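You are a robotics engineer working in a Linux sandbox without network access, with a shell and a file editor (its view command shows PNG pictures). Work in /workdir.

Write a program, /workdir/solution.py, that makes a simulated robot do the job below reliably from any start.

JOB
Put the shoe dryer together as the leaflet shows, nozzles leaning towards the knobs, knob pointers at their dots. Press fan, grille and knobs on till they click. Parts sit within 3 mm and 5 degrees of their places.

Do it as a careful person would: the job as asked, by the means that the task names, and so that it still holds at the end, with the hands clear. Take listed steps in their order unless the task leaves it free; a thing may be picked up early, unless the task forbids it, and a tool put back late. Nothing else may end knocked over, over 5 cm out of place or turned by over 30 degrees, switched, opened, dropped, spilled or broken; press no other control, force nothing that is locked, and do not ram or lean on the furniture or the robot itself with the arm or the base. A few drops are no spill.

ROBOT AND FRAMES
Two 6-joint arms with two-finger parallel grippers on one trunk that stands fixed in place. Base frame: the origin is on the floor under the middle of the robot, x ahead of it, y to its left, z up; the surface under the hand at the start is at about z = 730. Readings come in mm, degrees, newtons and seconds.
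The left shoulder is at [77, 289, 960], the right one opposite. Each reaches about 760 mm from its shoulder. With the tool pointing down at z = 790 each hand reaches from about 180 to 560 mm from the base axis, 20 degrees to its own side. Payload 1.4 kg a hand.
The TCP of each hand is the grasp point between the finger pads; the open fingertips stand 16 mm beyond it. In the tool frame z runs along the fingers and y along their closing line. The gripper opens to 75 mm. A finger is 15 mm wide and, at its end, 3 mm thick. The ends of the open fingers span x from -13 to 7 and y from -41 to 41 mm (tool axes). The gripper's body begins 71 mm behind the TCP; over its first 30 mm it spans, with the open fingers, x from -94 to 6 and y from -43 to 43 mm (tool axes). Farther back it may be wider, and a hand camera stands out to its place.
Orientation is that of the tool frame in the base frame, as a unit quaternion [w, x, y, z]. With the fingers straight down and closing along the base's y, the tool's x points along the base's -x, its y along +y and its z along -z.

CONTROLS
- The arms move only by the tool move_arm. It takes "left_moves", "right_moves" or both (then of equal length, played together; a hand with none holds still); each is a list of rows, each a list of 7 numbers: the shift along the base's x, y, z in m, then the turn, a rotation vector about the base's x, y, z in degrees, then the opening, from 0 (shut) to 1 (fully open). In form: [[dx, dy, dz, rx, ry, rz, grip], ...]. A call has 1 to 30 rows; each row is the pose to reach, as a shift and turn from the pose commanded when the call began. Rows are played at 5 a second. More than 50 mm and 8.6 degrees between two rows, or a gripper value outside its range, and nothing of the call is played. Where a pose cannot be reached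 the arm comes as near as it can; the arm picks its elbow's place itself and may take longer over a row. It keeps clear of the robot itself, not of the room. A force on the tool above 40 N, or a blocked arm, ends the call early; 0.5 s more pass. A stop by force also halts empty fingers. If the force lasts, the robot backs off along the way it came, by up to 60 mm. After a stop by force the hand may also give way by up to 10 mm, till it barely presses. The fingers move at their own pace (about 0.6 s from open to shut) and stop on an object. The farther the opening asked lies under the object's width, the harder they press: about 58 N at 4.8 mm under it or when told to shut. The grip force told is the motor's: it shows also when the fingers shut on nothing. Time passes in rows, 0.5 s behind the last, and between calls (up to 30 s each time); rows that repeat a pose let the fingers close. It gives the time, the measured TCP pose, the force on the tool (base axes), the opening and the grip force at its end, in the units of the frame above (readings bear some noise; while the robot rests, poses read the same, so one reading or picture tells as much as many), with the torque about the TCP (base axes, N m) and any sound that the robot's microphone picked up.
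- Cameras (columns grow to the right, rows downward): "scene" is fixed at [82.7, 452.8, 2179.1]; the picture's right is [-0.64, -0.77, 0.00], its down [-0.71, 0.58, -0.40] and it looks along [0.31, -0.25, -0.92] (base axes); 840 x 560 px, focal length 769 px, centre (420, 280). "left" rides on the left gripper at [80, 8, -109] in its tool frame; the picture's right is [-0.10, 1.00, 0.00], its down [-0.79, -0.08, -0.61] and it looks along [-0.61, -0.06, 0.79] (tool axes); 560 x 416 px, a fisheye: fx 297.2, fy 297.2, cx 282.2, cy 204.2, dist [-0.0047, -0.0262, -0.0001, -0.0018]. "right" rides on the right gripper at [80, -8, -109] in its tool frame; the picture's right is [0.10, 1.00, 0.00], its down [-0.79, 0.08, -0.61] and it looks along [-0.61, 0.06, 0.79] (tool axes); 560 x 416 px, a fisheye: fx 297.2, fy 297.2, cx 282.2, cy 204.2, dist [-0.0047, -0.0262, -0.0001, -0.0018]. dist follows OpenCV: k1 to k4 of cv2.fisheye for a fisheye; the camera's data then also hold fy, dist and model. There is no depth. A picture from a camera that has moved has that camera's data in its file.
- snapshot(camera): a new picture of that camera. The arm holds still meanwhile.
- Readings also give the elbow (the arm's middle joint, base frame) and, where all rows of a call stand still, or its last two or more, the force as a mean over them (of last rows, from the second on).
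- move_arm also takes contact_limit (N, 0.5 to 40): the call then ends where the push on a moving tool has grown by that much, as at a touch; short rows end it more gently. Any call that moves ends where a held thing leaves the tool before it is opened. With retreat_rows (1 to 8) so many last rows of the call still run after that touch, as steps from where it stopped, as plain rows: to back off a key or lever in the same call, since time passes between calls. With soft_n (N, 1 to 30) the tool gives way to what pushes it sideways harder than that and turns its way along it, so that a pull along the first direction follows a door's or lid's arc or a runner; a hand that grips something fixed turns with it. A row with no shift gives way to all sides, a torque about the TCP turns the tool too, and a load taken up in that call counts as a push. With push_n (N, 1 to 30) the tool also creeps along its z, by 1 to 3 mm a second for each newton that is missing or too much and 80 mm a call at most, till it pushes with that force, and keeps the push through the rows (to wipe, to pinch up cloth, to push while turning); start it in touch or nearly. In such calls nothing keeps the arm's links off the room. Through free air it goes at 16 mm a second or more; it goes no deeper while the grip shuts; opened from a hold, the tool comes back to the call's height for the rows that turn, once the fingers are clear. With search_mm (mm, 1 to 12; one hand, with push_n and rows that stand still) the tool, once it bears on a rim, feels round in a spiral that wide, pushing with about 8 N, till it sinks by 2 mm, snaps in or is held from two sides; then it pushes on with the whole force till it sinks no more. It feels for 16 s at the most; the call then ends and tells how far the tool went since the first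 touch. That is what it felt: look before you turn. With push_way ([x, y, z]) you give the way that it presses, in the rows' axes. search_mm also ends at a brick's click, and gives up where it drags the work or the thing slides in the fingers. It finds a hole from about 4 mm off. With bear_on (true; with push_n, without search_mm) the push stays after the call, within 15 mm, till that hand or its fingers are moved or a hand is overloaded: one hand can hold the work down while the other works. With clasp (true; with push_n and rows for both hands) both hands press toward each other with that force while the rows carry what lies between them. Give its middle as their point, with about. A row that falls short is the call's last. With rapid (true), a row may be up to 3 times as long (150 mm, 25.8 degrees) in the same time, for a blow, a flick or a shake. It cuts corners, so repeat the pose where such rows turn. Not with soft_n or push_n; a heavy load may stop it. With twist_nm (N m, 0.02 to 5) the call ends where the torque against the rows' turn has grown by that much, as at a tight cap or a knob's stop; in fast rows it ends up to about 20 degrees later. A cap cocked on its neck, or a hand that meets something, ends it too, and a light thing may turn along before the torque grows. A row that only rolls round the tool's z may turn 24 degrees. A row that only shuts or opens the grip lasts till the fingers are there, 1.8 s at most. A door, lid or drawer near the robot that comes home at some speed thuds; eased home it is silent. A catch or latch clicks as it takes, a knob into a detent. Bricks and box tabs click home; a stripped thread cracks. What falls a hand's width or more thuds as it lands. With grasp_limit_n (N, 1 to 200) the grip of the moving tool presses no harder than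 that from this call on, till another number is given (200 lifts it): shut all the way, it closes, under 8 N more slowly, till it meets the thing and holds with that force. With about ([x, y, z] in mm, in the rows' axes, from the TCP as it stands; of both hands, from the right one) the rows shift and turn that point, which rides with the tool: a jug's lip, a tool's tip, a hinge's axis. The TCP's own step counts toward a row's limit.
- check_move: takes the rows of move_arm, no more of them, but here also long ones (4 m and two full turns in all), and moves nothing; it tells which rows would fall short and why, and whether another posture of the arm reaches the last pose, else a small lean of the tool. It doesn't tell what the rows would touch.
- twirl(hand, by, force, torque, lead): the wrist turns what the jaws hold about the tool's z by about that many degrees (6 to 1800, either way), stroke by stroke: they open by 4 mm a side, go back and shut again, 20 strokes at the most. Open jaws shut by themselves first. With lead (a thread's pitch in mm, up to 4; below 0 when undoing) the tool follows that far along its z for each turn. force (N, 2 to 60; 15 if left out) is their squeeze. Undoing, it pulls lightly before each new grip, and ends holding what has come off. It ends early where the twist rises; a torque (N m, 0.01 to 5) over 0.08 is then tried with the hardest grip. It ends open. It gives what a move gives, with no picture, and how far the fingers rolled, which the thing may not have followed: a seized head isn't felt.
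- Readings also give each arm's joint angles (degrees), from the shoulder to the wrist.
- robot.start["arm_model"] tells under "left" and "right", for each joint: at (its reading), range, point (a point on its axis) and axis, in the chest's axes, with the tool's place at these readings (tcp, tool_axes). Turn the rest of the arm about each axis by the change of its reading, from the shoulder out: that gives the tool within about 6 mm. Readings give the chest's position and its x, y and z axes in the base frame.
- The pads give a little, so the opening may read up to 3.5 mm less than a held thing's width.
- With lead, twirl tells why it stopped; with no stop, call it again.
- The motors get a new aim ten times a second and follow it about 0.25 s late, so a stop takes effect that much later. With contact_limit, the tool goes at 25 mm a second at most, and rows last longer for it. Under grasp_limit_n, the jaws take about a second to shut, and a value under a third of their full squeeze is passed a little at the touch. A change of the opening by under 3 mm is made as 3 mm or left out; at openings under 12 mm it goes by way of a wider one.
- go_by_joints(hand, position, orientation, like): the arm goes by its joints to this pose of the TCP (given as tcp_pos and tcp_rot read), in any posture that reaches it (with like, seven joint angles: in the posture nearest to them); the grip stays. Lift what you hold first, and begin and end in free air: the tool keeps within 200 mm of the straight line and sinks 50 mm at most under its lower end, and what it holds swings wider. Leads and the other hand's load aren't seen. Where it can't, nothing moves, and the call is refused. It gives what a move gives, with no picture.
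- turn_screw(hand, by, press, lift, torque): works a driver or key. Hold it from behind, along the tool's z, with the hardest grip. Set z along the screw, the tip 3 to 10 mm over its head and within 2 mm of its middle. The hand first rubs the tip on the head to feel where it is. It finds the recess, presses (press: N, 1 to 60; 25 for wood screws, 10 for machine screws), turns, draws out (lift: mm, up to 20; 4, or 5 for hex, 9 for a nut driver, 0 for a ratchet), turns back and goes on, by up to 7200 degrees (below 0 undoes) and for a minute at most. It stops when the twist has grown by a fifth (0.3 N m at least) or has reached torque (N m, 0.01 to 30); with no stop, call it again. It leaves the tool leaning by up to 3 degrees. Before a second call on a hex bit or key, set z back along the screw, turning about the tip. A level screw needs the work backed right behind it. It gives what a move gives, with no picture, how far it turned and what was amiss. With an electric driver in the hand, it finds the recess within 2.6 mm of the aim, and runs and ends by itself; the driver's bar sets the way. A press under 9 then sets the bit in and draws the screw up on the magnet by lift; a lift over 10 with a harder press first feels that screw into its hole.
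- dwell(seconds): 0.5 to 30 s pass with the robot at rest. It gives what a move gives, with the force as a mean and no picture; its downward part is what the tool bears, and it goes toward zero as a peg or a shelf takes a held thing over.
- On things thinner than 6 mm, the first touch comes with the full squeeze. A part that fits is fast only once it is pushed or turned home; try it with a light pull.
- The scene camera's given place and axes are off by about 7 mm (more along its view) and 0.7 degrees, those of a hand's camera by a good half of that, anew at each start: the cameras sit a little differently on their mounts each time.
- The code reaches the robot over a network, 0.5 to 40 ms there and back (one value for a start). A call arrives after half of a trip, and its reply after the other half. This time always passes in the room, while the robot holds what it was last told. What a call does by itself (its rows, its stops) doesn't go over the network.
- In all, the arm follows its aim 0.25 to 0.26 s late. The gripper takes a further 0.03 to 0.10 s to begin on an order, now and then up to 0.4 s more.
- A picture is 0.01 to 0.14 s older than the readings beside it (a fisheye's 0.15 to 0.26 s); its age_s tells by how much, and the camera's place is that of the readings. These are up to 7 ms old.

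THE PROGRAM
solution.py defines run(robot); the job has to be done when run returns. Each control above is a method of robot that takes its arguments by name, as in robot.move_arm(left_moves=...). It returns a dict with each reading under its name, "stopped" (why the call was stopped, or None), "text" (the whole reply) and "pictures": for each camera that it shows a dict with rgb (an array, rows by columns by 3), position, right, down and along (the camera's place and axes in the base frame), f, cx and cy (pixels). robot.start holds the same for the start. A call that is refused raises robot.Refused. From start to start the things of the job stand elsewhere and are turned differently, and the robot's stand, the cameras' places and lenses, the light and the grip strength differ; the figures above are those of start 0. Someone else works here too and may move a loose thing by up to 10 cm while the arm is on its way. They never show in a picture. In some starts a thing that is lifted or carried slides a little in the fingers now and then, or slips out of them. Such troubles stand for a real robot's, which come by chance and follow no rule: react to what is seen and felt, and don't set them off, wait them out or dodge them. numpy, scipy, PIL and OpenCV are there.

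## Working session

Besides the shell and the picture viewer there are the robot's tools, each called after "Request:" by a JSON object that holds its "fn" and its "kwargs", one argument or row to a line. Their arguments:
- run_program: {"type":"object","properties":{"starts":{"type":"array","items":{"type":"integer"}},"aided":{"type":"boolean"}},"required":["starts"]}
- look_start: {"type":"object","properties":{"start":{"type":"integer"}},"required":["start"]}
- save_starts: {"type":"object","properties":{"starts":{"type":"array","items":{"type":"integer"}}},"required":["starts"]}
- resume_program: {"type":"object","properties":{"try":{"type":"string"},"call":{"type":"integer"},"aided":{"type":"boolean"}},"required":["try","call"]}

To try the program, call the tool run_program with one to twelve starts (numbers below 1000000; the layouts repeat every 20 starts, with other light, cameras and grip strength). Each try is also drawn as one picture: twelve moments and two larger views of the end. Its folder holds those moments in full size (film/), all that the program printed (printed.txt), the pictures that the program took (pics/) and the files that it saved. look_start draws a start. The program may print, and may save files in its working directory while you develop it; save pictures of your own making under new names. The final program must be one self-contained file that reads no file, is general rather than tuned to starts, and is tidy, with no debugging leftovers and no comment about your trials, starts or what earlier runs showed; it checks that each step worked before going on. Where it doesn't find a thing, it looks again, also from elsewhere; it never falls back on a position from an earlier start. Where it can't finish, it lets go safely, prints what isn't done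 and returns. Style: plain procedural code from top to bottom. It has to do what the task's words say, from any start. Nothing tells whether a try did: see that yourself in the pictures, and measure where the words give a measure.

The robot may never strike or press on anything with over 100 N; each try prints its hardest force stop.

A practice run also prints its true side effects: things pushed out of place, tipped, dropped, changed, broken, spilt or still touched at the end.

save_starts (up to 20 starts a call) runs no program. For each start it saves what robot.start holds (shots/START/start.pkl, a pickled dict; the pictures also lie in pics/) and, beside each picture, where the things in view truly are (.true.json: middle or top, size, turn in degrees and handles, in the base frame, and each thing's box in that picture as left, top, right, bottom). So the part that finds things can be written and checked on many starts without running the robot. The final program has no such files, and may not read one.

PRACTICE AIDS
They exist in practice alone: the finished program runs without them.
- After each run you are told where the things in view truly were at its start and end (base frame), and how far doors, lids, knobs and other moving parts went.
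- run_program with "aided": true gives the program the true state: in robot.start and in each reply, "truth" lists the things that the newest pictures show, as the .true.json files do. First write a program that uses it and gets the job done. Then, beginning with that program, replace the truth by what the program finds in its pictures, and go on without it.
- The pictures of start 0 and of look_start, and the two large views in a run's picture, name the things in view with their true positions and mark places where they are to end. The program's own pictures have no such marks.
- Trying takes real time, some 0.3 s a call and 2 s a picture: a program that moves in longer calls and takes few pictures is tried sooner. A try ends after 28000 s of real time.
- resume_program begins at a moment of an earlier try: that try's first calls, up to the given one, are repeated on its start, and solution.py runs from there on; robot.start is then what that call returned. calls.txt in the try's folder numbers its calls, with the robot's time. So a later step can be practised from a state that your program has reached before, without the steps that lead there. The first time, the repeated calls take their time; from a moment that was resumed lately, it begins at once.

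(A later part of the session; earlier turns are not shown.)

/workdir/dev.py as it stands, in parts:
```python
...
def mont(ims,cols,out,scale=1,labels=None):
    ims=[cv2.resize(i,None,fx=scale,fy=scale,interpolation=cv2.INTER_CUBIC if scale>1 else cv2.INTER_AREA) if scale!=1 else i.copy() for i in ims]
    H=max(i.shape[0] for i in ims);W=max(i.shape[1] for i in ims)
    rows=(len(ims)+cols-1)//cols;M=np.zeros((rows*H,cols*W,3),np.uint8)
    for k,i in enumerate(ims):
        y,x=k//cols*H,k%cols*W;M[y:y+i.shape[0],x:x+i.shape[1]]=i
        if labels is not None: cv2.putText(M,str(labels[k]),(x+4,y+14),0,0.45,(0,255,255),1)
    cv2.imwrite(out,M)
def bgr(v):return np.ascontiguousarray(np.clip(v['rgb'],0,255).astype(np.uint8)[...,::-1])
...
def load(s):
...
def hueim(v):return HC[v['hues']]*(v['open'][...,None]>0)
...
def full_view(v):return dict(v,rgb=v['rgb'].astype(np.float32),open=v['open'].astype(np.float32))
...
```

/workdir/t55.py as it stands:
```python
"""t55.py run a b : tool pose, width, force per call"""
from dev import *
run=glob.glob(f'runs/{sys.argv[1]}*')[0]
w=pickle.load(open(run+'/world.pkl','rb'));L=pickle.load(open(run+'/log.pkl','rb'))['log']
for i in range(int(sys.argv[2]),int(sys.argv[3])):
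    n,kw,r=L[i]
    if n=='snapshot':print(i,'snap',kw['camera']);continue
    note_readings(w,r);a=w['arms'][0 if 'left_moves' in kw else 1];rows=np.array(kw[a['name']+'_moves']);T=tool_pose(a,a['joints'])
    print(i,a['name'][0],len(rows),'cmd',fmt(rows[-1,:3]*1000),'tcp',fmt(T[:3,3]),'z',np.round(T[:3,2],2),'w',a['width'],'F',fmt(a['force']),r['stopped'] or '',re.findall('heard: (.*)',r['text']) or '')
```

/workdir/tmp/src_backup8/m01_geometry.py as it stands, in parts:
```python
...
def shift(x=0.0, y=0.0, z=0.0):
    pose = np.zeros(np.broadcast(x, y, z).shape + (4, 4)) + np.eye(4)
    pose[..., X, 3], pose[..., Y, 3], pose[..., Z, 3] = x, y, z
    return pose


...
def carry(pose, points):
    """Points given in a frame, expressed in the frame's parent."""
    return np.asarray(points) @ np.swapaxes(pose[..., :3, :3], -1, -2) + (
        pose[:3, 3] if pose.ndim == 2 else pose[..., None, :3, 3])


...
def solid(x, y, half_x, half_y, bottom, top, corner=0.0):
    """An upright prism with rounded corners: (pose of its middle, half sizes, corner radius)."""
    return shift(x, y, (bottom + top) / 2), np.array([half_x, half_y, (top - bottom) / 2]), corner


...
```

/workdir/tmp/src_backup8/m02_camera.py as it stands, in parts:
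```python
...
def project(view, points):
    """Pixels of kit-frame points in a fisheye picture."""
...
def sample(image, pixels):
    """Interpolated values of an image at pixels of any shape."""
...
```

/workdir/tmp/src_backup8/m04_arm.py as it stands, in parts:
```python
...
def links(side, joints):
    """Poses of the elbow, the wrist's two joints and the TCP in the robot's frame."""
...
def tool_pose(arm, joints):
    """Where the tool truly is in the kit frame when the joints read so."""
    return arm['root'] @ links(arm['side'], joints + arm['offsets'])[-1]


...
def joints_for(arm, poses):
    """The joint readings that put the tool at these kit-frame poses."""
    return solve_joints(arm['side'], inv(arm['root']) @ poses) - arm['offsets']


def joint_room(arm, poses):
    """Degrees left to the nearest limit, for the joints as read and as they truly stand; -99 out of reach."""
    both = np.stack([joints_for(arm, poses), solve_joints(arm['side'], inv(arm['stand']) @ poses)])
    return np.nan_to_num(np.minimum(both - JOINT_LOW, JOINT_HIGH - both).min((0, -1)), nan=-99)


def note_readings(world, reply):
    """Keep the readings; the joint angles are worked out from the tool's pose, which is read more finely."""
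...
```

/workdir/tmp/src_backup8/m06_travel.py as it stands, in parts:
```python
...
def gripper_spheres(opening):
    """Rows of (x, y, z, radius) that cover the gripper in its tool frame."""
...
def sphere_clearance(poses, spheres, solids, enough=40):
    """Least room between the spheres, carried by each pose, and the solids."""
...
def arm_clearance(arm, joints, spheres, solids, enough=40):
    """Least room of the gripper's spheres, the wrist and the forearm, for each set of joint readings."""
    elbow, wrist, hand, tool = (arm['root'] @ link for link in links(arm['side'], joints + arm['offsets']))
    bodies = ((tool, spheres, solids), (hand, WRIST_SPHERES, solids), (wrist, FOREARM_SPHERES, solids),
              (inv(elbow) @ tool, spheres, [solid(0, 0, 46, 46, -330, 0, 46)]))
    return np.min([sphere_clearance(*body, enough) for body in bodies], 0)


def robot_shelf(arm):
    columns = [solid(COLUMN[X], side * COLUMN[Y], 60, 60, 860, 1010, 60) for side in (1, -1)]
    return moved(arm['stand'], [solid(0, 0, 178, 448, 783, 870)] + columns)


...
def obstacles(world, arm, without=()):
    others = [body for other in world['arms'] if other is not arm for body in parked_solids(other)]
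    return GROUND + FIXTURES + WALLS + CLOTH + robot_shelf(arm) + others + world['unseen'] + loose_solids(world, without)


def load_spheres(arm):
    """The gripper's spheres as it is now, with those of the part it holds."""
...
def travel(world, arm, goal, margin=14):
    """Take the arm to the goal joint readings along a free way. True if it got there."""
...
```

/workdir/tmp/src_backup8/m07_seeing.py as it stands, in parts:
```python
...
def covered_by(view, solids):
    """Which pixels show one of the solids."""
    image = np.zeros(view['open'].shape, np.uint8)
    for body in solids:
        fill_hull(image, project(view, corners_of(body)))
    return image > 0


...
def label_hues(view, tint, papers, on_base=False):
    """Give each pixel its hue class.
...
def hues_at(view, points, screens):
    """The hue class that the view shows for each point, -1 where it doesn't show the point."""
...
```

View /workdir/tmp/v.png

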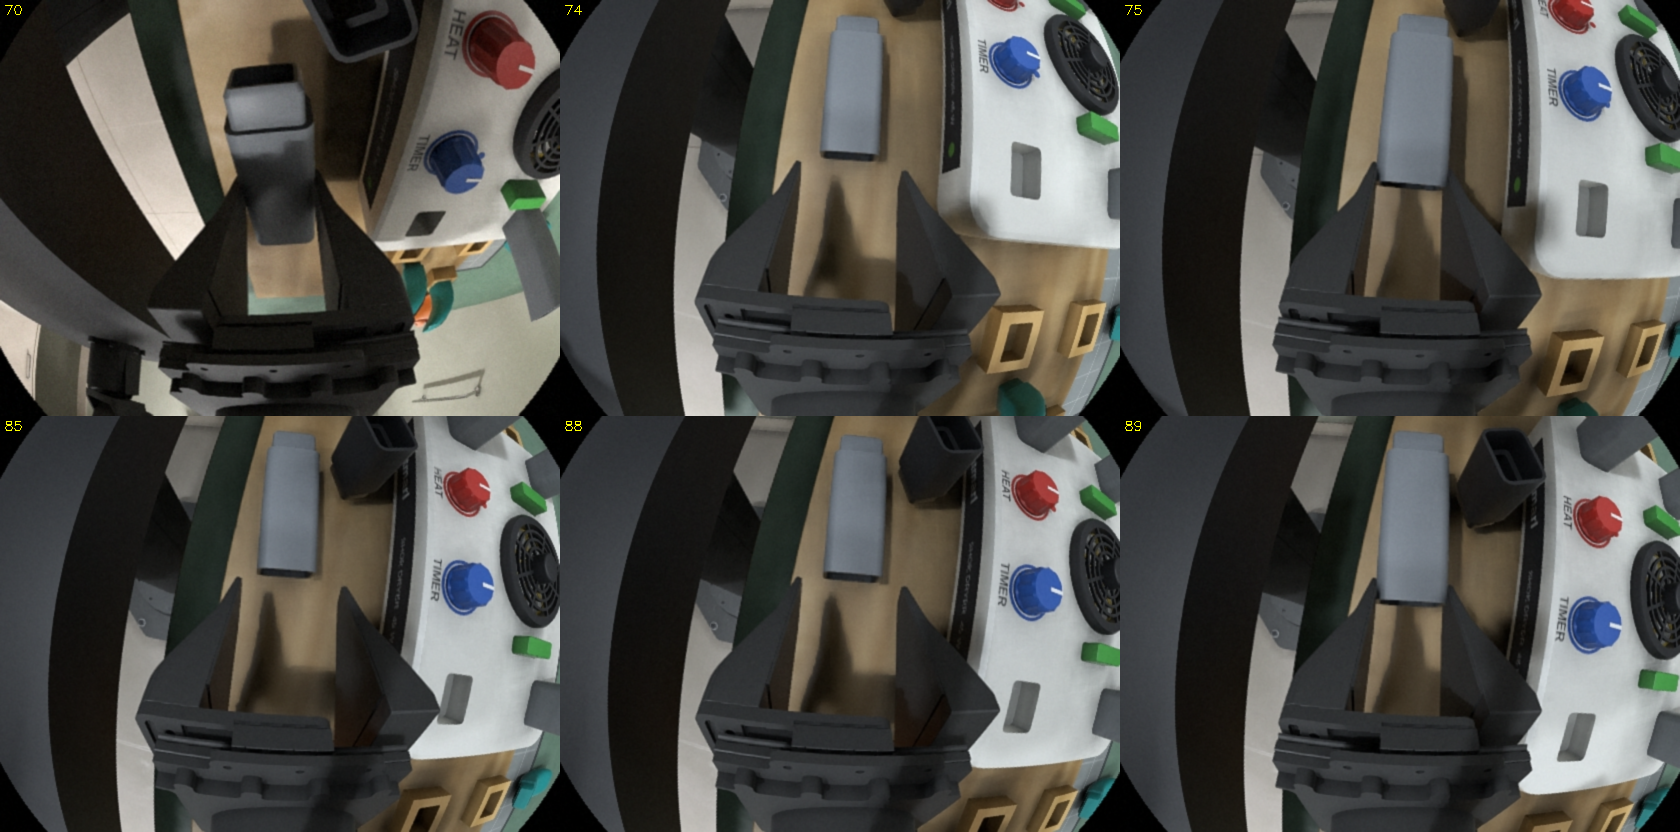

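```bash
cd /workdir; cat tv.py; cat dev.py | head -120; cat replay.py
```

```text
"""tv.py run idx... : tiles of recorded fits (and raw crops with -r, full with -f)"""
from dev import *
run=glob.glob(f'runs/{sys.argv[1]}*')[0] if '/' not in sys.argv[1] else sys.argv[1];T=pickle.load(open(run+'/tiles.pkl','rb'));ims=[];lab=[]
size=int(([a[2:] for a in sys.argv if a.startswith('-s')]+[330])[0]);cols=int(([a[2:] for a in sys.argv if a.startswith('-c')]+[4])[0])
for i in [int(a) for a in sys.argv[2:] if a[0]!='-']:
    tag,kind,pose,v=T[i];v=full_view(v)
    if '-f' in sys.argv:ims.append(bgr(v));lab.append(i);continue
    ims.append(tile2(v,kind,pose,size));lab.append(f'{i} {tag}')
    if '-r' in sys.argv:
        al=project(v,carry(pose,SHAPES[kind]['inside']));c=np.clip((al.max(0)+al.min(0))/2,0,[559,415]);w=int(min((al.max(0)-al.min(0)).max(),300)*.65)+5
        ims.append(cv2.resize(cv2.getRectSubPix(bgr(v),(2*w,2*w),(float(c[0]),float(c[1]))),(size,size),interpolation=cv2.INTER_CUBIC));lab.append('')
mont(ims,cols,'tmp/v.png',labels=lab)
"""load src modules into one namespace for offline work"""
import glob,sys,pickle,time,json
import numpy as np
np.set_printoptions(precision=2,suppress=True,linewidth=170)
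for _f in sorted(glob.glob('/workdir/src/m*.py')):
    exec(compile(open(_f).read(),_f,'exec'))
def mont(ims,cols,out,scale=1,labels=None):
    ims=[cv2.resize(i,None,fx=scale,fy=scale,interpolation=cv2.INTER_CUBIC if scale>1 else cv2.INTER_AREA) if scale!=1 else i.copy() for i in ims]
    H=max(i.shape[0] for i in ims);W=max(i.shape[1] for i in ims)
    rows=(len(ims)+cols-1)//cols;M=np.zeros((rows*H,cols*W,3),np.uint8)
    for k,i in enumerate(ims):
        y,x=k//cols*H,k%cols*W;M[y:y+i.shape[0],x:x+i.shape[1]]=i
        if labels is not None: cv2.putText(M,str(labels[k]),(x+4,y+14),0,0.45,(0,255,255),1)
    cv2.imwrite(out,M)
def bgr(v):return np.ascontiguousarray(np.clip(v['rgb'],0,255).astype(np.uint8)[...,::-1])
SURVEYS={int(f.split('start')[1].split('/')[0]):f for f in sorted(glob.glob('/workdir/runs/008_*/log.pkl')+glob.glob('/workdir/runs/010_*/log.pkl')+glob.glob('/workdir/runs/*/survey.pkl'))}
def load(s):
    d=pickle.load(open(SURVEYS[s],'rb'))
    for v in d['views']:v['rgb']=v['rgb'].astype(np.float32);v['open']=v['open'].astype(np.float32)
    for a in d['arms']:
        set_calibration(a,a['calibration']);a['drift']=np.eye(4);a['aim']=a['joints'];a['tcp seen']=[]
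        a['sightings']=[q if len(q)==3 else (solve_joints(a['side'],links(a['side'],q[0])[-1]@q[1]),q[2],q[3]) for q in a['sightings']]
    o=np.mean([inv(a['stand'])[:3,3] for a in d['arms']],0);d['origin']=np.array([round((o[0]-399)/50)*50+399,round((o[1]+59)/50)*50-59,799.])
    T={}
    for f in glob.glob(f'/workdir/shots/{s%20}/pics/*.true.json'):
        for t in json.load(open(f))['things']:T[tuple(t['centre'])]=dict(t,c=np.array(t['centre'])-d['origin'])
    d['truth']=list(T.values());return d
HC=np.array([[90,120,140],[255,255,255],[190,170,190],[30,30,30],[200,200,0],[0,200,0],[0,255,255],[0,130,255],[0,0,230],[255,60,0]],np.uint8)
def hueim(v):return HC[v['hues']]*(v['open'][...,None]>0)
def prep(d):
    for v in d['views']:v['arm']=0 if any(np.allclose(v['joints'],q[0],atol=1) for q in d['arms'][0]['sightings']) else 1 if any(np.allclose(v['joints'],q[0],atol=1) for q in d['arms'][1]['sightings']) else int(np.argmin([norm(gap(tool_pose(a,v['joints'])@a['mount'],v['pose'])) for a in d['arms']]))
    for k,a in enumerate(d['arms']):
        c=np.median(np.vstack([board_colours(v) for v in d['views'] if v['arm']==k]),0);a['tint']=c/c[1]
    for v in d['views']:label_hues(v,d['arms'][v['arm']]['tint'],[])
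    d['leaflet']=find_leaflet(d['views'],np.random.default_rng(0))
    for v in d['views']:label_hues(v,d['arms'][v['arm']]['tint'],d['leaflet'])
    return d
TN={'fan grille':'grille','charcoal cartridge':'cartridge','dryer nozzle':'nozzle'}
def bbox_centre(kind,pose):
    P=SHAPES[kind]['edges'][:,:3];return carry(pose,(P.min(0)+P.max(0))/2)
def tilt_of(pose):return np.degrees(np.arccos(np.clip(pose[2,2],-1,1)))
def tile(v,kind,pose,size=130,screens=[]):
    sh=SHAPES[kind];P=edge_evidence(v,sh,pose,2,screens);uv=project(v,P[0]);al=project(v,carry(pose,sh['inside']))
    c=(al.max(0)+al.min(0))/2;w=int(min((al.max(0)-al.min(0)).max(),300)*.65)+5
    t=cv2.resize(cv2.getRectSubPix(bgr(v),(2*w,2*w),(float(np.clip(c[0],0,559)),float(np.clip(c[1],0,415)))),(size,size),interpolation=cv2.INTER_CUBIC)
    for u,ok in zip((uv-np.clip(c,0,[559,415]))*size/(2*w)+size/2-.5,P[3]):cv2.circle(t,(int(round(u[0])),int(round(u[1]))),0,(255,0,255) if ok else (0,255,255),-1)
    return t
def tile2(v,kind,pose,size=260,screens=[],reach=2):
    sh=SHAPES[kind];P=edge_evidence(v,sh,pose,reach,screens);uv=project(v,P[0]);al=project(v,carry(pose,sh['inside']))
    c=np.clip((al.max(0)+al.min(0))/2,0,[559,415]);w=int(min((al.max(0)-al.min(0)).max(),300)*.65)+5
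    t=cv2.resize(cv2.getRectSubPix(bgr(v),(2*w,2*w),(float(c[0]),float(c[1]))),(size,size),interpolation=cv2.INTER_CUBIC)
    if len(uv):
        n=unit((project(v,P[0]+0.05*unit(P[2]))-uv))
        for u,u2,ok in zip((uv-c)*size/(2*w)+size/2-.5,(uv+n*P[1][:,None]-c)*size/(2*w)+size/2-.5,P[3]):
            if ok:cv2.line(t,tuple(np.round(u).astype(int)),tuple(np.round(u2).astype(int)),(255,0,255),1)
            cv2.circle(t,tuple(np.round(u).astype(int)),0,(0,0,255) if ok else (0,255,255),-1)
    return t
def world_after_survey(robot,s):
    d=prep(load(s));F,leaf=pickle.load(open(f'/workdir/tmp/found{s}.pkl','rb'))
    w={'robot':robot,'arms':d['arms'],'parts':[],'unseen':[],'leaflet':leaf,'heard':[],'random':np.random.default_rng(0),'t0':time.time(),'time':0,'steps':leaflet_steps()}
    for k in SHAPES:w['parts']+=[dict(f) for f in F if f['kind']==k][:COUNTS.get(k,1)]
    if robot is not None:note_readings(w,robot.start)
    for a in w['arms']:a['aim']=a['joints']
    return w,d
LOG=[];TILES=[];CUR=[]
def fmt(x):
    if isinstance(x,(list,tuple,np.ndarray)) and len(x) and not isinstance(x[0],str):return '['+' '.join('%.1f'%v for v in np.ravel(x))+']'
    return '%.2f'%x if isinstance(x,(float,np.floating)) else str(x)
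def note(tag,view,kind,pose,*rest):
    line=f"{tag} {fmt(kind)} "+' '.join(fmt(r) for r in rest)
    if view is not None:
        if CUR and getattr(CUR[0]['robot'],'truth',None):
            o=np.mean([inv(a['stand'])[:3,3] for a in CUR[0]['arms']],0);o=np.array([round((o[0]-399)/50)*50+399,round((o[1]+59)/50)*50-59,799.])
            c=bbox_centre(kind,pose);T=[dict(t,c=np.array(t['centre'])-o) for t in CUR[0]['robot'].truth if TN.get(t['name'],t['name'])==kind]
            if T:
                t=min(T,key=lambda t:norm(t['c']-c));view['truth']=t;line+=f" ERR{fmt(c-t['c'])} tilt {tilt_of(pose):.0f}/{t['tilt']}"
        line+=f' #{len(TILES)}';TILES.append((tag,kind,pose,{k:(v.round().astype(np.uint8) if k in('rgb','open') else v) for k,v in view.items() if k not in('light','pale','arm')}))
    with open('notes.txt','a') as f:f.write(line+'\n')
def save_tiles():pickle.dump(TILES,open('tiles.pkl','wb'))
def full_view(v):return dict(v,rgb=v['rgb'].astype(np.float32),open=v['open'].astype(np.float32))
def truth_of(robot,origin,name,near):
    robot.snapshot(camera='scene')
"""dev: robot that replays a run's log and pictures"""
from dev import *
import dev,json
class Replay:
    Refused=RuntimeError
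    def __init__(s,run):
        s.run=run;s.L=pickle.load(open(run+'/log.pkl','rb'))['log'];s.i=0;s.log=[0];s.truth=None
        s.start=s.L[0][2]
        s.files=dict(zip([i for i,(n,k,r) in enumerate(s.L) if n=='snapshot'],sorted([f for f in glob.glob(run+'/pics/*.png') if '/000_' not in f],key=lambda f:int(f.split('/')[-1].split('_')[0]))))
    def pic(s,i):
        f=s.files[i];p=json.load(open(f[:-4]+'.json'));p['rgb']=cv2.imread(f)[...,::-1];return p
    def move_arm(s,**k):
        s.i+=1;s.log.append(0);assert s.L[s.i][0]=='move_arm',s.i;return s.L[s.i][2]
    def snapshot(s,camera):
        s.i+=1;s.log.append(0);assert s.L[s.i][0]=='snapshot' and s.L[s.i][1]['camera']==camera,s.i;return {'pictures':{camera:s.pic(s.i)}}
    def at(s,w,i):
        """make call i (a snapshot) the next"""
        j=i-1
        while s.L[j][0]!='move_arm':j-=1
        note_readings(w,s.L[j][2]);s.i=i-1;return w['arms'][s.L[i][1]['camera']=='right']
```

```bash
cd /workdir; sed -n 246,296p runs/031_start62/notes.txt | cut -c1-170; python3 t55.py runs/031_start62 686 705 | cut -c1-200
```

```text
base right [0.9 -0.7 0.0 -0.0 0.0 0.0] 45 1
base left [-0.0 0.1 -0.0 -0.0 0.0 0.1] 49 1
base left [-0.0 0.1 -0.0 0.0 -0.0 -0.0] 35 7
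plan long duct 2.31 [2.3]
MOVE long duct right [-163.3 13.9 -44.6] -0.01 to [-49.0 -98.0 -18.0] 1.00 skew 0.00 slant 50.00 1 679 1474.41
check long duct [-0.1 -1.0 -0.6 -0.2 0.3 -0.1] 0.18 -0.03 ERR[-0.1 -0.5 -1.8] tilt 90/90 #88
shut long duct 34.80 35.60 [0.2 0.2 -0.0] [0.3 -0.4 -0.1]
load long duct [1.4 -0.8 0.4 0.0 0.1 -0.1] 0.10 -0.12  False ERR[0.6 -1.7 -0.5] tilt 90/90 #89
NOT PUT long duct 
load long duct [1.6 0.6 0.3 -0.0 0.1 0.0] 0.10 -0.12  False ERR[1.9 -1.4 -1.2] tilt 90/90 #90
NOT PUT long duct 
load long duct [1.4 -0.8 0.4 0.0 0.1 -0.0] 0.10 -0.11  False ERR[-0.0 -1.5 -1.2] tilt 90/90 #91
NOT PUT long duct 
load long duct [1.4 -0.7 0.4 0.0 0.1 -0.0] 0.11 -0.12  False ERR[0.5 -1.1 -1.3] tilt 90/90 #92
NOT PUT long duct 
load long duct [1.4 -0.7 0.4 0.0 0.1 -0.0] 0.11 -0.10  False ERR[-0.4 -1.1 -1.2] tilt 90/90 #93
route 2 0.26 0.26 2.45 2.45 [-158.6 -41.7 -1.2] [-159.8 -53.4 2.4]
load long duct [1.5 0.7 0.2 -0.0 0.1 0.1] 0.11 -0.11  False ERR[2.4 -1.7 -0.7] tilt 90/89 #94
load long duct [1.5 0.4 0.3 -0.0 0.1 0.0] 0.09 -0.12  True ERR[1.0 -0.4 -0.5] tilt 90/89 #95
closer long duct [-1.0 -0.8 -1.4 0.1 -0.8 0.0] 0.54 3 ERR[1.0 0.5 -1.3] tilt 90/90 #96
closer long duct [-0.9 -1.0 -1.2 -0.1 -1.7 0.0] 0.70 5 ERR[1.1 0.3 -0.9] tilt 90/90 #97
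base right [-0.2 -0.3 -0.1 -0.0 0.0 0.0] 41 1
base right [0.6 0.2 0.0 -0.0 0.0 -0.2] 49 1
base left [-0.2 -0.0 -0.0 0.0 0.0 0.1] 43 1
base left [0.4 -0.0 -0.0 0.0 -0.0 -0.1] 28 101
plan long duct 3.64 [4.2]
MOVE long duct right [-167.3 0.6 -44.1] 0.00 to [79.0 195.0 -56.0] 1.00 skew 0.00 slant 50.00 2 734 1673.90
check long duct [-0.3 0.3 -0.5 0.6 0.4 0.0] 0.42 0.21 ERR[0.8 0.5 -1.9] tilt 90/90 #98
closer long duct [-0.1 -0.1 0.5 0.2 2.4 -0.2] 0.54 3 ERR[0.7 0.1 -0.7] tilt 90/90 #99
closer long duct [-0.2 -0.1 0.5 -0.1 0.7 -0.2] 0.64 5 ERR[0.7 0.1 -0.3] tilt 90/90 #100
base right [0.1 -0.3 -0.0 -0.0 0.0 0.1] 47 1
base right [-0.2 0.3 -0.0 0.0 0.0 0.0] 42 1
base left [0.3 0.2 0.0 -0.0 -0.0 -0.1] 52 1
base left [0.0 0.0 -0.0 0.0 -0.0 -0.0] 35 101
plan long duct 3.61 [4.1]
MOVE long duct right [-167.7 0.5 -43.6] 0.00 to [79.0 195.0 -56.0] 1.00 skew 0.00 slant 55.00 2 759 1714.98
check long duct [-0.5 0.1 -0.0 0.6 0.2 0.5] 0.32 0.10 ERR[0.6 0.2 -0.9] tilt 90/90 #101
shut long duct 35.10 35.60 [-0.5 0.8 0.1] [-0.3 -0.5 1.7]
load long duct [0.1 0.8 -0.1 -0.0 0.0 0.0] 0.03 -0.20  False ERR[1.0 -2.3 -1.0] tilt 90/90 #102
NOT PUT long duct 
load long duct [0.1 0.9 -0.1 -0.0 0.0 0.1] 0.01 -0.22  False ERR[1.1 -2.3 -1.0] tilt 90/90 #103
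NOT PUT long duct 
load long duct [0.1 0.9 -0.1 -0.0 0.0 0.0] 0.03 -0.20  False ERR[1.2 -2.1 -0.9] tilt 90/90 #104
NOT PUT long duct 
load long duct [0.1 0.9 -0.1 -0.0 0.0 0.0] 0.02 -0.21  False ERR[1.4 -2.1 -0.8] tilt 90/90 #105
NOT PUT long duct 
load long duct [0.1 1.0 -0.1 -0.0 0.0 0.0] 0.03 -0.21  False ERR[1.7 -2.0 -0.6] tilt 90/90 #106
route 12 8.24 7.32 60.00 66.19 [-163.9 -45.6 -8.8] [-139.1 -397.0 -4.9]
load long duct [1.3 -0.1 1.5 0.0 -0.3 0.1] 0.57 0.67  True ERR[-1.2 -0.3 0.8] tilt 89/89 #107
load long duct [0.1 0.1 0.0 0.0 0.2 0.1] 0.56 0.69  False ERR[-0.5 -2.1 1.5] tilt 90/90 #108
closer long duct [-2.0 2.2 0.4 0.9 -1.4 -0.0] 0.79 3 ERR[-0.0 -1.1 0.8] tilt 90/90 #109Traceback (most recent call last):
  File "/workdir/t55.py", line 3, in <module>
    run=glob.glob(f'runs/{sys.argv[1]}*')[0]
        ~~~~~~~~~~~~~~~~~~~~~~~~~~~~~~~~~^^^
IndexError: list index out of range
```

```bash
cd /workdir; cat > t74.py <<'EOF'
"""why travel fails: run tile x y z"""
from dev import *
import dev
run='runs/'+sys.argv[1];T=pickle.load(open(run+'/tiles.pkl','rb'));w=pickle.load(open(run+'/world.pkl','rb'))
tag,kind,pose,v=T[int(sys.argv[2])];tool,ih,near,play_=v['load']
arm=min(w['arms'],key=lambda a:norm(gap(tool_pose(a,v['joints'])@a['mount'],v['pose'])))
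arm['joints']=v['joints'];arm['in hand']=ih;arm['held']={'kind':kind,'pose':pose};arm['width']=35;w['parts']=[];w['unseen']=list(near)
solids=obstacles(w,arm,[]);sp=load_spheres(arm)
print(arm['name'],arm['joints'],'room',joint_room(arm,tool_pose(arm,arm['joints'])),'clear',arm_clearance(arm,arm['joints'][None],sp,solids))
for b in solids:
    c=arm_clearance(arm,arm['joints'][None],sp,[b])[0]
    if c<30:print('  ',b[0][:3,3],b[1],c)
elbow,wrist,hand,t=(arm['root']@l for l in links(arm['side'],arm['joints'][None]+arm['offsets']))
print('own upper arm',sphere_clearance(inv(elbow)@t,sp,[solid(0,0,46,46,-330,0,46)]))
for lift in (1,2,4,8,18,32):
    j=arm['joints']-[0,lift,0,0,0,0];print(lift,tool_pose(arm,j)[:3,3],arm_clearance(arm,j[None],sp,solids))
for up in (5,10,20,40,80):
    t=shift(z=up)@tool_pose(arm,arm['joints']);j=joints_for(arm,t);print('up',up,joint_room(arm,t),arm_clearance(arm,j[None],sp,solids))
goal=np.array(list(map(float,sys.argv[3:6])))
for yaw in (0,180):
    above=shift(*goal)@shift(z=36)@rot(Z,yaw)@inv(ih);print('goal',joint_room(arm,above),joints_for(arm,above),arm_clearance(arm,joints_for(arm,above)[None],sp,solids))
    if joint_room(arm,above)>0:
        dev.follow=lambda *a,**k:True;dev.note=lambda *a:print(a)
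        t=time.time();print(travel(w,arm,joints_for(arm,above)),time.time()-t)
EOF
python3 t74.py 031_start62 89 -49 -98 -18
```

```text
right [ 18.36  17.39 157.72  -8.15 -38.91 104.76] room 13.23536976069066 clear [12.21]
   [-35.    0.  -63.5] [160.  390.    5.5] 26.406149099420865
   [  0.   0. -29.] [ 85. 140.  29.] 19.81035454890614
   [-398.21   54.57   18.62] [178.  448.   43.5] 21.476686034709388
   [  0.   0. -29.] [ 85. 140.  29.] 19.81035454890614
   [-122.6    47.14  -49.26] [10.8 14.7  9. ] 22.421530835621503
   [-122.69   46.98  -10.26] [13.9 17.9 30. ] 12.213476094534657
own upper arm [40.]
1 [-155.6   -42.12    0.94] [9.24]
2 [-153.11  -41.27    4.5 ] [6.35]
4 [-148.3   -39.63   11.77] [0.77]
8 [-139.42  -36.58   26.81] [-6.94]
18 [-121.77  -30.44   66.95] [20.33]
32 [-108.73  -25.63  127.27] [40.]
up 5 13.251482829001176 [12.2]
up 10 13.26758758061699 [12.18]
up 20 13.299772149343625 [12.14]
up 40 13.364041657899747 [12.21]
up 80 13.492183033404359 [30.18]
goal 32.04444828214832 [ 41.61 -19.85 142.96  11.9   30.82  29.75] [17.69]
False 1.726032018661499
goal -49.38898884386958 [  20.45   49.1    58.44  117.49  -14.81 -167.39] [17.69]
```

```bash
cd /workdir; cat > t75.py <<'EOF'
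"""hue statistics of ducts in all recorded tiles: share of WHITE, and colour of those pixels vs other WHITE pixels"""
from dev import *
rows=[]
for run in sorted(glob.glob('runs/03[01]_*')+glob.glob('runs/029_*')):
    T=pickle.load(open(run+'/tiles.pkl','rb'));w=pickle.load(open(run+'/world.pkl','rb'))
    for i,(tag,kind,pose,v) in enumerate(T):
        if not kind.endswith('duct') or 'truth' not in v:continue
        v=full_view(v);arm=min(w['arms'],key=lambda a:norm(gap(tool_pose(a,v['joints'])@a['mount'],v['pose'])))
        P=carry(pose,SHAPES[kind]['inside']);h=hues_at(v,P,[]);ok=h>=0
        if ok.sum()<10:continue
        share=np.mean(h[ok]==WHITE)
        if share>0.15:
            label_hues(v,arm['tint'],w['leaflet'])
            rgb=cv2.GaussianBlur(v['rgb'],(0,0),0.7)*(WOOD_TINT/arm['tint'])+6
            px=project(v,P[h==WHITE]);c=sample(rgb.astype(np.float32),px);li=sample(v['light'].astype(np.float32),px)
            base=covered_by(v,[BASE])&(v['hues']==WHITE)&(v['open']>0)
            b=np.median(rgb[base],0) if base.sum()>50 else np.ones(3)
            f=lambda c:(np.log(c[0]/c[1]),np.log(c[2]/c[1]))
            print(run[5:],i,tag,kind,'white %.2f'%share,'light %.2f'%np.median(li),'rb %.2f %.2f'%f(np.median(c,0)),'| base light %.2f'%(np.median(v['light'][base]) if base.sum()>50 else 0),'rb %.2f %.2f'%f(b),arm['name'])
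EOF
python3 t75.py
```

```text
029_start59 1 check long duct white 0.32 light 1.63 rb 0.01 -0.04 | base light 1.61 rb 0.01 -0.04 left
029_start60 75 closer long duct white 0.23 light 1.67 rb 0.01 -0.04 | base light 1.96 rb -0.01 -0.03 left
029_start60 80 load long duct white 0.17 light 1.58 rb -0.03 0.03 | base light 1.87 rb 0.01 -0.04 left
030_start77 55 closer long duct white 0.38 light 1.69 rb -0.01 0.06 | base light 2.02 rb 0.02 -0.00 right
031_start61 52 load long duct white 0.51 light 1.87 rb -0.01 0.00 | base light 3.23 rb 0.02 -0.05 left
031_start61 53 load long duct white 0.31 light 1.67 rb -0.01 -0.00 | base light 2.97 rb 0.02 -0.05 left
031_start61 59 seat long duct white 0.18 light 2.09 rb 0.03 -0.06 | base light 2.45 rb 0.02 -0.06 left
031_start62 55 load long duct white 0.16 light 1.77 rb -0.04 0.02 | base light 1.85 rb 0.01 -0.07 left
031_start62 56 load long duct white 0.17 light 1.85 rb -0.02 0.04 | base light 2.18 rb 0.01 -0.08 left
031_start62 70 load long duct white 0.60 light 2.64 rb -0.05 0.02 | base light 3.63 rb 0.01 -0.06 left
031_start62 71 load long duct white 0.43 light 2.43 rb -0.04 0.02 | base light 3.01 rb 0.01 -0.06 left
031_start62 75 load long duct white 0.94 light 2.09 rb -0.03 0.05 | base light 3.29 rb 0.00 -0.01 right
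031_start62 81 load long duct white 0.69 light 3.30 rb -0.04 0.02 | base light 3.76 rb 0.01 -0.05 left
031_start62 82 load long duct white 0.69 light 3.04 rb -0.05 0.02 | base light 3.43 rb 0.01 -0.06 left
031_start62 83 closer long duct white 0.30 light 1.63 rb -0.03 0.06 | base light 1.93 rb 0.02 -0.03 right
031_start62 85 check long duct white 0.84 light 1.82 rb -0.04 0.06 | base light 3.05 rb 0.00 -0.01 right
031_start62 86 closer long duct white 0.57 light 1.73 rb -0.04 0.02 | base light 2.88 rb -0.00 -0.03 left
031_start62 88 check long duct white 0.91 light 2.01 rb -0.03 0.06 | base light 3.36 rb 0.00 -0.01 right
031_start62 89 load long duct white 0.94 light 2.88 rb -0.03 0.06 | base light 4.41 rb 0.00 -0.01 right
031_start62 90 load long duct white 0.92 light 2.97 rb -0.03 0.06 | base light 4.46 rb 0.00 -0.01 right
031_start62 91 load long duct white 0.94 light 2.82 rb -0.04 0.05 | base light 4.30 rb 0.00 -0.01 right
031_start62 92 load long duct white 0.94 light 2.84 rb -0.04 0.05 | base light 4.34 rb 0.00 -0.01 right
031_start62 93 load long duct white 0.94 light 2.90 rb -0.04 0.06 | base light 4.46 rb 0.00 -0.01 right
031_start62 94 load long duct white 0.94 light 2.94 rb -0.04 0.06 | base light 4.48 rb 0.00 -0.01 right
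031_start62 95 load long duct white 0.94 light 2.65 rb -0.04 0.06 | base light 4.25 rb 0.00 -0.01 right
031_start62 96 closer long duct white 0.52 light 1.68 rb -0.03 0.02 | base light 2.05 rb 0.01 -0.06 left
031_start62 98 check long duct white 0.82 light 1.69 rb -0.04 0.06 | base light 2.83 rb 0.00 -0.01 right
031_start62 99 closer long duct white 0.46 light 1.76 rb -0.04 0.02 | base light 1.93 rb 0.01 -0.05 left
031_start62 101 check long duct white 0.91 light 1.83 rb -0.04 0.06 | base light 3.06 rb 0.00 -0.01 right
031_start62 102 load long duct white 1.00 light 2.94 rb -0.04 0.05 | base light 4.46 rb 0.00 -0.01 right
031_start62 103 load long duct white 1.00 light 2.89 rb -0.03 0.05 | base light 4.39 rb 0.00 -0.01 right
031_start62 104 load long duct white 1.00 light 2.89 rb -0.03 0.05 | base light 4.41 rb 0.00 -0.01 right
031_start62 105 load long duct white 1.00 light 2.92 rb -0.04 0.06 | base light 4.46 rb 0.00 -0.01 right
031_start62 106 load long duct white 1.00 light 2.95 rb -0.04 0.06 | base light 4.47 rb 0.00 -0.01 right
031_start67 91 closer long duct white 0.41 light 1.61 rb 0.00 -0.01 | base light 2.16 rb 0.03 -0.07 left
```

```bash
cd /workdir; cat > t76.py <<'EOF'
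from dev import *
run='runs/031_start62';T=pickle.load(open(run+'/tiles.pkl','rb'));w=pickle.load(open(run+'/world.pkl','rb'));ims=[]
for i in (70,74,89):
    tag,kind,pose,v=T[i];v=full_view(v);arm=min(w['arms'],key=lambda a:norm(gap(tool_pose(a,v['joints'])@a['mount'],v['pose'])))
    rgb = cv2.GaussianBlur(v['rgb'], (0, 0), 0.7) * (WOOD_TINT / arm['tint']).astype(np.float32) + 6
    redness, blueness = np.log(rgb[..., 0] / rgb[..., 1]), np.log(rgb[..., 2] / rgb[..., 1])
    strength=np.hypot(redness,blueness);warmth = 0.5 * redness - 0.85 * blueness
    neutral = (redness > -0.085) & (warmth < 0.17) & (strength < 0.25)
    ground = ~neutral & (strength < 0.45) & (v['open'] > 0)
    print(i,np.percentile(rgb[...,1][ground],[10,25,50,75,90]),ground.sum(),np.median(rgb[...,1][ground&(blueness<0)]),np.median(rgb[...,1][ground&(warmth>0.17)]))
    ims+=[hueim(v).astype(np.uint8),bgr(v)*ground[...,None]]
mont(ims,2,'tmp/v.png',0.7)
EOF
python3 t76.py
```

```text
70 [ 23.4   26.1   36.83  98.33 151.43] 59747 36.317566 28.554708
74 [ 26.2   51.53 100.75 126.23 142.02] 51680 100.49999 108.761856
89 [ 22.33  24.19  42.78  87.96 111.59] 34568 42.368706 60.71705
```

View /workdir/tmp/v.png

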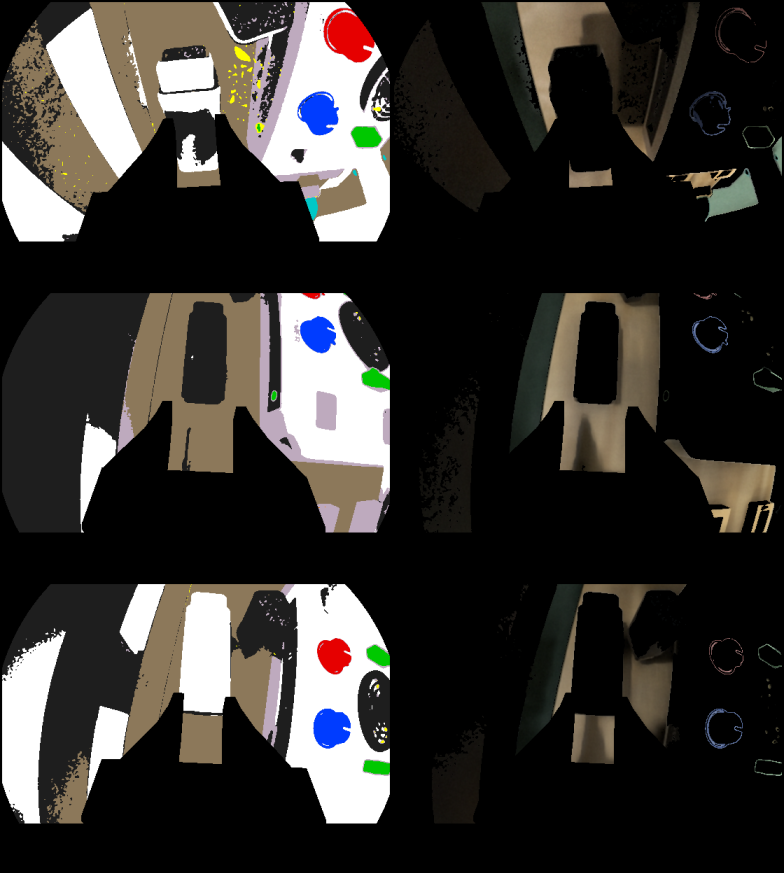

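```bash
cd /workdir; cat > t77.py <<'EOF'
from dev import *
R=[]
for run in sorted(glob.glob('runs/03[01]_*')):
    T=pickle.load(open(run+'/tiles.pkl','rb'));w=pickle.load(open(run+'/world.pkl','rb'))
    for i,(tag,kind,pose,v) in enumerate(T):
        if i%2:continue
        v=full_view(v);arm=min(w['arms'],key=lambda a:norm(gap(tool_pose(a,v['joints'])@a['mount'],v['pose'])))
        rgb = (cv2.GaussianBlur(v['rgb'], (0, 0), 0.7) * (WOOD_TINT / arm['tint']).astype(np.float32) + 6)
        redness, blueness = np.log(rgb[..., 0] / rgb[..., 1]), np.log(rgb[..., 2] / rgb[..., 1])
        strength=np.hypot(redness,blueness);warmth = 0.5 * redness - 0.85 * blueness
        neutral = (redness > -0.085) & (warmth < 0.17) & (strength < 0.25)
        g=rgb[...,1][~neutral & (strength < 0.45) & (v['open'] > 0)]
        base=covered_by(v,[BASE])&neutral&(v['open']>0)
        b=np.percentile(rgb[...,1][base],70) if base.sum()>3000 else np.nan
        R.append([np.median(g),b]+[np.median(g[g>f*np.percentile(g,95)]) for f in (0.25,0.3,0.35)])
R=np.array(R);q=[1,5,25,50,75,90,95,99]
for k in (2,3,4):print('ratio',np.percentile(R[:,k]/R[:,0],q))
for k in (0,2,3,4):print('base light',np.nanpercentile(R[:,1]/R[:,k],q))
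EOF
python3 t77.py
```

```text
ratio [1.   1.   1.   1.   1.01 1.04 1.08 1.53]
ratio [1.   1.   1.   1.01 1.02 1.06 1.12 1.64]
ratio [1.   1.   1.   1.01 1.03 1.08 1.15 1.8 ]
base light [1.08 1.2  1.46 1.64 1.89 2.27 2.72 4.2 ]
base light [1.   1.19 1.43 1.63 1.87 2.19 2.52 3.04]
base light [1.   1.18 1.42 1.62 1.85 2.16 2.44 2.86]
base light [1.   1.16 1.41 1.61 1.83 2.13 2.41 2.8 ]
```

```bash
cd /workdir; awk '/@/{next} /MOVE long duct left \[-16[0-9]/{p=1} p{print; n++} n>22{exit}' runs/031_start61/notes.txt | cut -c1-200; python3 t55.py 031_start61 490 524 | cut -c1-200
```

```text
MOVE long duct left [-163.3 194.1 -44.8] -0.01 to [49.0 98.0 -18.0] 1.00 skew 0.00 slant 70.00 1 460 824.30
check long duct [0.3 -0.0 0.5 0.1 0.4 -0.3] 0.69 0.84 ERR[0.7 -0.3 -1.1] tilt 91/90 #55
shut long duct 35.50 35.60 [0.3 -1.3 -0.1] [0.1 -0.7 0.0]
load long duct [-0.5 -0.4 -0.1 0.1 -0.0 -0.2] 0.59 0.73  True ERR[0.5 -0.9 -0.3] tilt 91/90 #56
route 8 7.24 4.09 159.73 119.17 [-170.3 162.3 2.3] [32.5 98.2 101.3]
load long duct [0.0 0.1 0.2 -0.0 -0.1 -0.0] 0.54 0.67  False ERR[0.7 -0.6 -0.2] tilt 1/1 #57
load long duct [0.1 -0.1 -0.1 0.1 -0.0 -0.2] 0.58 0.73  False ERR[0.5 -1.2 0.0] tilt 0/0 #58
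landed long duct [-1.4 -0.8 -2.2 -0.1 0.3 -0.3] [3.7 -1.6 2.0]
loaded long duct [-1.4 -0.8 -2.2 -0.1 0.3 -0.3]
  stroke 2 11.23 [-0.5 -0.6 -0.1 0.3 -0.1] [1.0 -0.3 2.2] 0.60 [0.0 0.0]
  stroke 3 19.26 [-0.6 0.2 -0.0 0.5 0.0] [0.2 0.5 4.3] 0.60 [0.0 0.0]
seat long duct [0.5 -1.4 0.4 0.2 0.3 0.6] 0.64 0.77 rivals [6.5 6.4 6.2 5.9 5.9] ERR[0.8 -1.6 0.9] tilt 0/0 #59
plan long duct 2.06 [1.5 1.5 2.1]
MOVE long duct left [-163.6 27.1 -45.6] -0.00 to [49.0 -98.0 -18.0] 1.00 skew 0.00 slant 70.00 1 490 872.00
check long duct [0.1 -0.2 0.1 -0.3 0.6 -0.1] 0.67 0.82 ERR[1.0 -0.7 -1.1] tilt 90/90 #60
TOUCH left [-4.8 2.9 -4.5 0.2 1.0 -0.2] [-1.9 2.5 8.9]
MISSED long duct 
closer long duct [-0.3 0.4 0.5 1.3 4.8 -0.2] 0.76 3 ERR[0.8 -0.4 -0.5] tilt 90/90 #61
base left [-0.0 -0.1 -0.1 0.0 0.0 -0.0] 62 1
base left [-0.0 0.0 -0.0 -0.0 -0.0 -0.0] 78 1
base right [0.6 -0.1 0.0 0.0 0.0 0.0] 54 1
base right [-0.2 0.0 -0.0 -0.0 -0.0 -0.0] 73 1
plan long duct 2.50 [1.5 1.5 2.5]
490 l 2 cmd [0.0 0.0 0.0] tcp [3.9 96.9 80.3] z [ 0.94  0.   -0.35] w 51.5 F [0.9 -0.3 -0.3]  
491 l 20 cmd [-156.0 -26.1 -78.1] tcp [-155.4 72.9 9.2] z [-0.04 -0.34 -0.94] w 51.5 F [-0.2 0.0 0.7]  
492 snap left
493 l 5 cmd [-0.0 -9.6 -28.5] tcp [-154.6 65.1 -19.7] z [-0.06 -0.35 -0.94] w 51.5 F [0.2 0.5 0.8]  
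494 l 5 cmd [-1.1 -4.8 -8.1] tcp [-150.7 57.6 -23.4] z [-0.04 -0.35 -0.94] w 50.9 F [-1.9 2.5 8.9]  
495 l 2 cmd [4.8 -2.9 4.7] tcp [-150.2 57.2 -23.3] z [-0.03 -0.35 -0.94] w 51.5 F [-0.2 0.2 0.1]  
496 l 2 cmd [0.0 0.0 0.0] tcp [-150.2 57.2 -23.3] z [-0.03 -0.35 -0.94] w 51.5 F [0.5 0.9 0.8]  
497 l 5 cmd [-2.7 16.4 28.4] tcp [-155.9 73.0 1.7] z [-0.06 -0.34 -0.94] w 51.5 F [1.1 -0.3 -0.2]  
498 l 13 cmd [-8.4 -12.1 34.5] tcp [-163.5 64.1 35.9] z [ 0.4  -0.14 -0.91] w 51.5 F [1.2 -0.8 -0.0]  
499 snap left
500 l 10 cmd [17.1 -30.4 -5.3] tcp [-144.9 33.4 40.9] z [-0.05  0.44 -0.9 ] w 51.5 F [-1.0 1.6 -0.4]  
501 snap left
502 l 17 cmd [-145.0 412.0 140.3] tcp [-289.8 425.9 174.1] z [ 0.09  0.19 -0.98] w 51.5 F [0.7 0.9 1.4]  
503 r 27 cmd [167.4 565.3 -141.5] tcp [-124.2 49.4 40.0] z [-0.43  0.34 -0.84] w 29.4 F [-0.7 -0.3 -0.2]  
504 snap right
505 r 27 cmd [-168.2 -567.3 135.2] tcp [-301.6 -518.3 173.4] z [ 0.12 -0.22 -0.97] w 29.4 F [0.6 -0.9 1.1]  
506 l 17 cmd [224.6 -391.2 -71.3] tcp [-69.6 49.7 101.7] z [ 0.21 -0.65 -0.73] w 51.5 F [-2.0 0.3 -0.3]  
507 snap left
508 l 22 cmd [-2.3 -79.1 -8.8] tcp [-65.8 -25.0 90.6] z [ 0.58 -0.29 -0.76] w 51.5 F [0.2 -0.0 1.0]  
509 snap left
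510 l 30 cmd [-223.1 470.5 80.4] tcp [-290.6 426.5 172.6] z [ 0.1   0.18 -0.98] w 51.5 F [0.7 0.7 -1.2]  
511 l 2 cmd [0.0 0.0 0.0] tcp [-290.4 426.5 172.4] z [ 0.1   0.18 -0.98] w 51.5 F [0.6 -0.1 -0.8]  
512 r 28 cmd [294.6 469.3 -49.3] tcp [-1.3 -50.9 128.9] z [ 0.18  0.6  -0.78] w 29.4 F [-1.9 -1.5 -0.2]  
513 snap right
514 r 18 cmd [-42.1 -19.3 -27.9] tcp [-41.5 -70.6 103.9] z [ 0.61 -0.26 -0.75] w 29.4 F [0.4 -0.1 -0.4]  
515 snap right
516 r 19 cmd [-252.9 -448.8 78.5] tcp [-300.9 -517.6 174.8] z [ 0.11 -0.23 -0.97] w 29.4 F [1.0 -1.2 0.9]  
517 l 2 cmd [0.0 0.0 0.0] tcp [-290.3 426.8 173.0] z [ 0.1   0.18 -0.98] w 51.5 F [0.2 0.1 -0.4]  
518 l 16 cmd [140.6 -376.0 -150.8] tcp [-150.0 63.1 27.2] z [-0.19 -0.62 -0.76] w 51.5 F [-1.0 0.3 1.0]  
519 snap left
520 l 9 cmd [-14.8 -38.7 -49.1] tcp [-150.3 50.8 13.2] z [-0.17 -0.61 -0.78] w 51.5 F [-0.4 1.0 0.9] stopped in row 8 (left hand): the force on the tool passed its limit at 46 N (the readings are from
521 l 2 cmd [0.0 0.0 0.0] tcp [-147.3 49.8 13.2] z [-0.16 -0.61 -0.78] w 51.5 F [-0.0 0.6 1.9]  
522 l 3 cmd [-4.5 14.4 8.5] tcp [-154.4 62.9 20.0] z [-0.19 -0.62 -0.76] w 51.5 F [-1.1 0.2 0.6]  
523 l 15 cmd [24.5 -26.5 4.8] tcp [-130.0 40.9 26.2] z [ 0.09  0.1  -0.99] w 51.5 F [-0.5 0.2 0.0]  
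```

```bash
cd /workdir; cat > t78.py <<'EOF'
"""arm links at calls: run idx..."""
from dev import *
run='runs/'+sys.argv[1];L=pickle.load(open(run+'/log.pkl','rb'))['log'];w=pickle.load(open(run+'/world.pkl','rb'))
for i in map(int,sys.argv[2:]):
    n,k,r=L[i];note_readings(w,r);arm=w['arms']['right_moves' in k]
    ls=[arm['root']@l for l in links(arm['side'],arm['joints']+arm['offsets'])]
    print(i,arm['name'],arm['joints'],'true',arm['joints']+arm['offsets'],'\n elbow,wrist,hand,tool',[l[:3,3].round() for l in ls],'cam',(ls[-1]@arm['mount'])[:3,3].round(),'\n tool x',ls[-1][:3,X],'y',ls[-1][:3,Y],r['text'][:300].replace('\n',' | '))
    print(' shelf',[b[0][:3,3].round() for b in robot_shelf(arm)],'clear',[arm_clearance(arm,arm['joints'][None],gripper_spheres(arm['width']),[b],99)[0].round() for b in robot_shelf(arm)])
EOF
python3 t78.py 031_start61 494 520; grep -n "STOP" -B6 -A8 runs/031_start61/notes.txt | cut -c1-200; python3 tv.py runs/031_start61 60 61 62 63 -f -s400 -c2
```

```text
494 left [-22.7   22.23 138.2   10.9   20.88 -97.87] true [-22.88  22.69 138.26  13.75  20.04 -99.54] 
 elbow,wrist,hand,tool [array([-271.,  212.,  400.]), array([-141.,  158.,  191.]), array([-134.,  156.,  117.]), array([-151.,   58.,  -23.])] cam [-174.   25.  110.] 
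 tool x [-0.25 -0.9   0.35] y [-0.97  0.24 -0.05] time: 868.0 | left_tcp_pos: [295.1, 93.3, 783.1] | left_tcp_rot: [-0.12, -0.587, 0.785, -0.154] | left_ft_force: [-1.9, 2.5, 8.9] | left_torque: [0.73, -0.78, 0.42] | left_gripper_width: 50.9 | left_finger_force: 0.1 | left_joint angles: [22.7, 22.3, 0.0, 138.2, 11.0, 69.1, 97.9] | left_elbow: [171.1, 253.9, 1204.1
 shelf [array([-450.,  -37.,   18.]), array([-391.,  263.,  128.]), array([-392., -337.,  128.])] clear [np.float64(76.0), np.float64(99.0), np.float64(99.0)]
520 left [-15.46  24.58 134.99  17.68  40.17 -93.84] true [-15.64  25.03 135.05  20.53  39.33 -95.52] 
 elbow,wrist,hand,tool [array([-256.,  224.,  396.]), array([-118.,  185.,  189.]), array([-117.,  186.,  115.]), array([-150.,   51.,   13.])] cam [-149.   58.  152.] 
 tool x [-0.12 -0.77  0.63] y [-0.98  0.2   0.05] time: 934.3 | left_tcp_pos: [295.0, 88.9, 819.0] | left_tcp_rot: [-0.267, -0.587, 0.733, -0.217] | left_ft_force: [-0.4, 1.0, 0.9] | left_torque: [0.01, 0.06, -0.02] | left_gripper_width: 51.5 | left_finger_force: 0.0 | left_joint angles: [15.4, 24.6, 0.0, 135.0, 17.7, 49.8, 93.8] | left_elbow: [185.0, 264.8, 1199.
 shelf [array([-450.,  -37.,   18.]), array([-391.,  263.,  128.]), array([-392., -337.,  128.])] clear [np.float64(83.0), np.float64(99.0), np.float64(99.0)]
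213-base left [-0.0 0.0 -0.0 -0.0 -0.0 -0.0] 78 1
214-base right [0.6 -0.1 0.0 0.0 0.0 0.0] 54 1
215-base right [-0.2 0.0 -0.0 -0.0 -0.0 -0.0] 73 1
216-plan long duct 2.50 [1.5 1.5 2.5]
217-MOVE long duct left [-163.8 27.3 -45.2] -0.01 to [49.0 -98.0 -18.0] 1.00 skew 0.00 slant 50.00 1 516 914.24
218-check long duct [-0.0 -0.4 -0.5 -0.1 -0.3 0.4] 0.69 0.84 ERR[0.4 -0.7 -1.0] tilt 90/90 #62
219:STOP left stopped in row 8 (left hand): the force on the tool passed its limit at 46 N (the readings are from after the stop); the commanded pose is now the measured one [-149.9 50.6 13.3] [-0.4 1
220-MISSED long duct 
221-closer long duct [0.4 0.3 -0.0 -0.6 -4.2 -0.0] 0.82 3 ERR[0.9 -0.5 -0.6] tilt 90/90 #63
222-base right [0.6 -1.0 0.1 0.0 0.0 0.1] 55 1
223-base right [0.8 -0.3 0.0 0.0 -0.0 0.1] 83 1
224-base left [0.1 -0.1 -0.1 0.0 0.0 0.0] 66 1
225-base left [0.1 -0.1 0.0 -0.0 -0.0 -0.0] 82 1
226-plan long duct 3.45 [1.5 1.5 3.5]
227-MOVE long duct left [-163.6 27.2 -45.4] 0.00 to [49.0 -98.0 -18.0] 1.00 skew 0.00 slant 60.00 1 539 948.02
```

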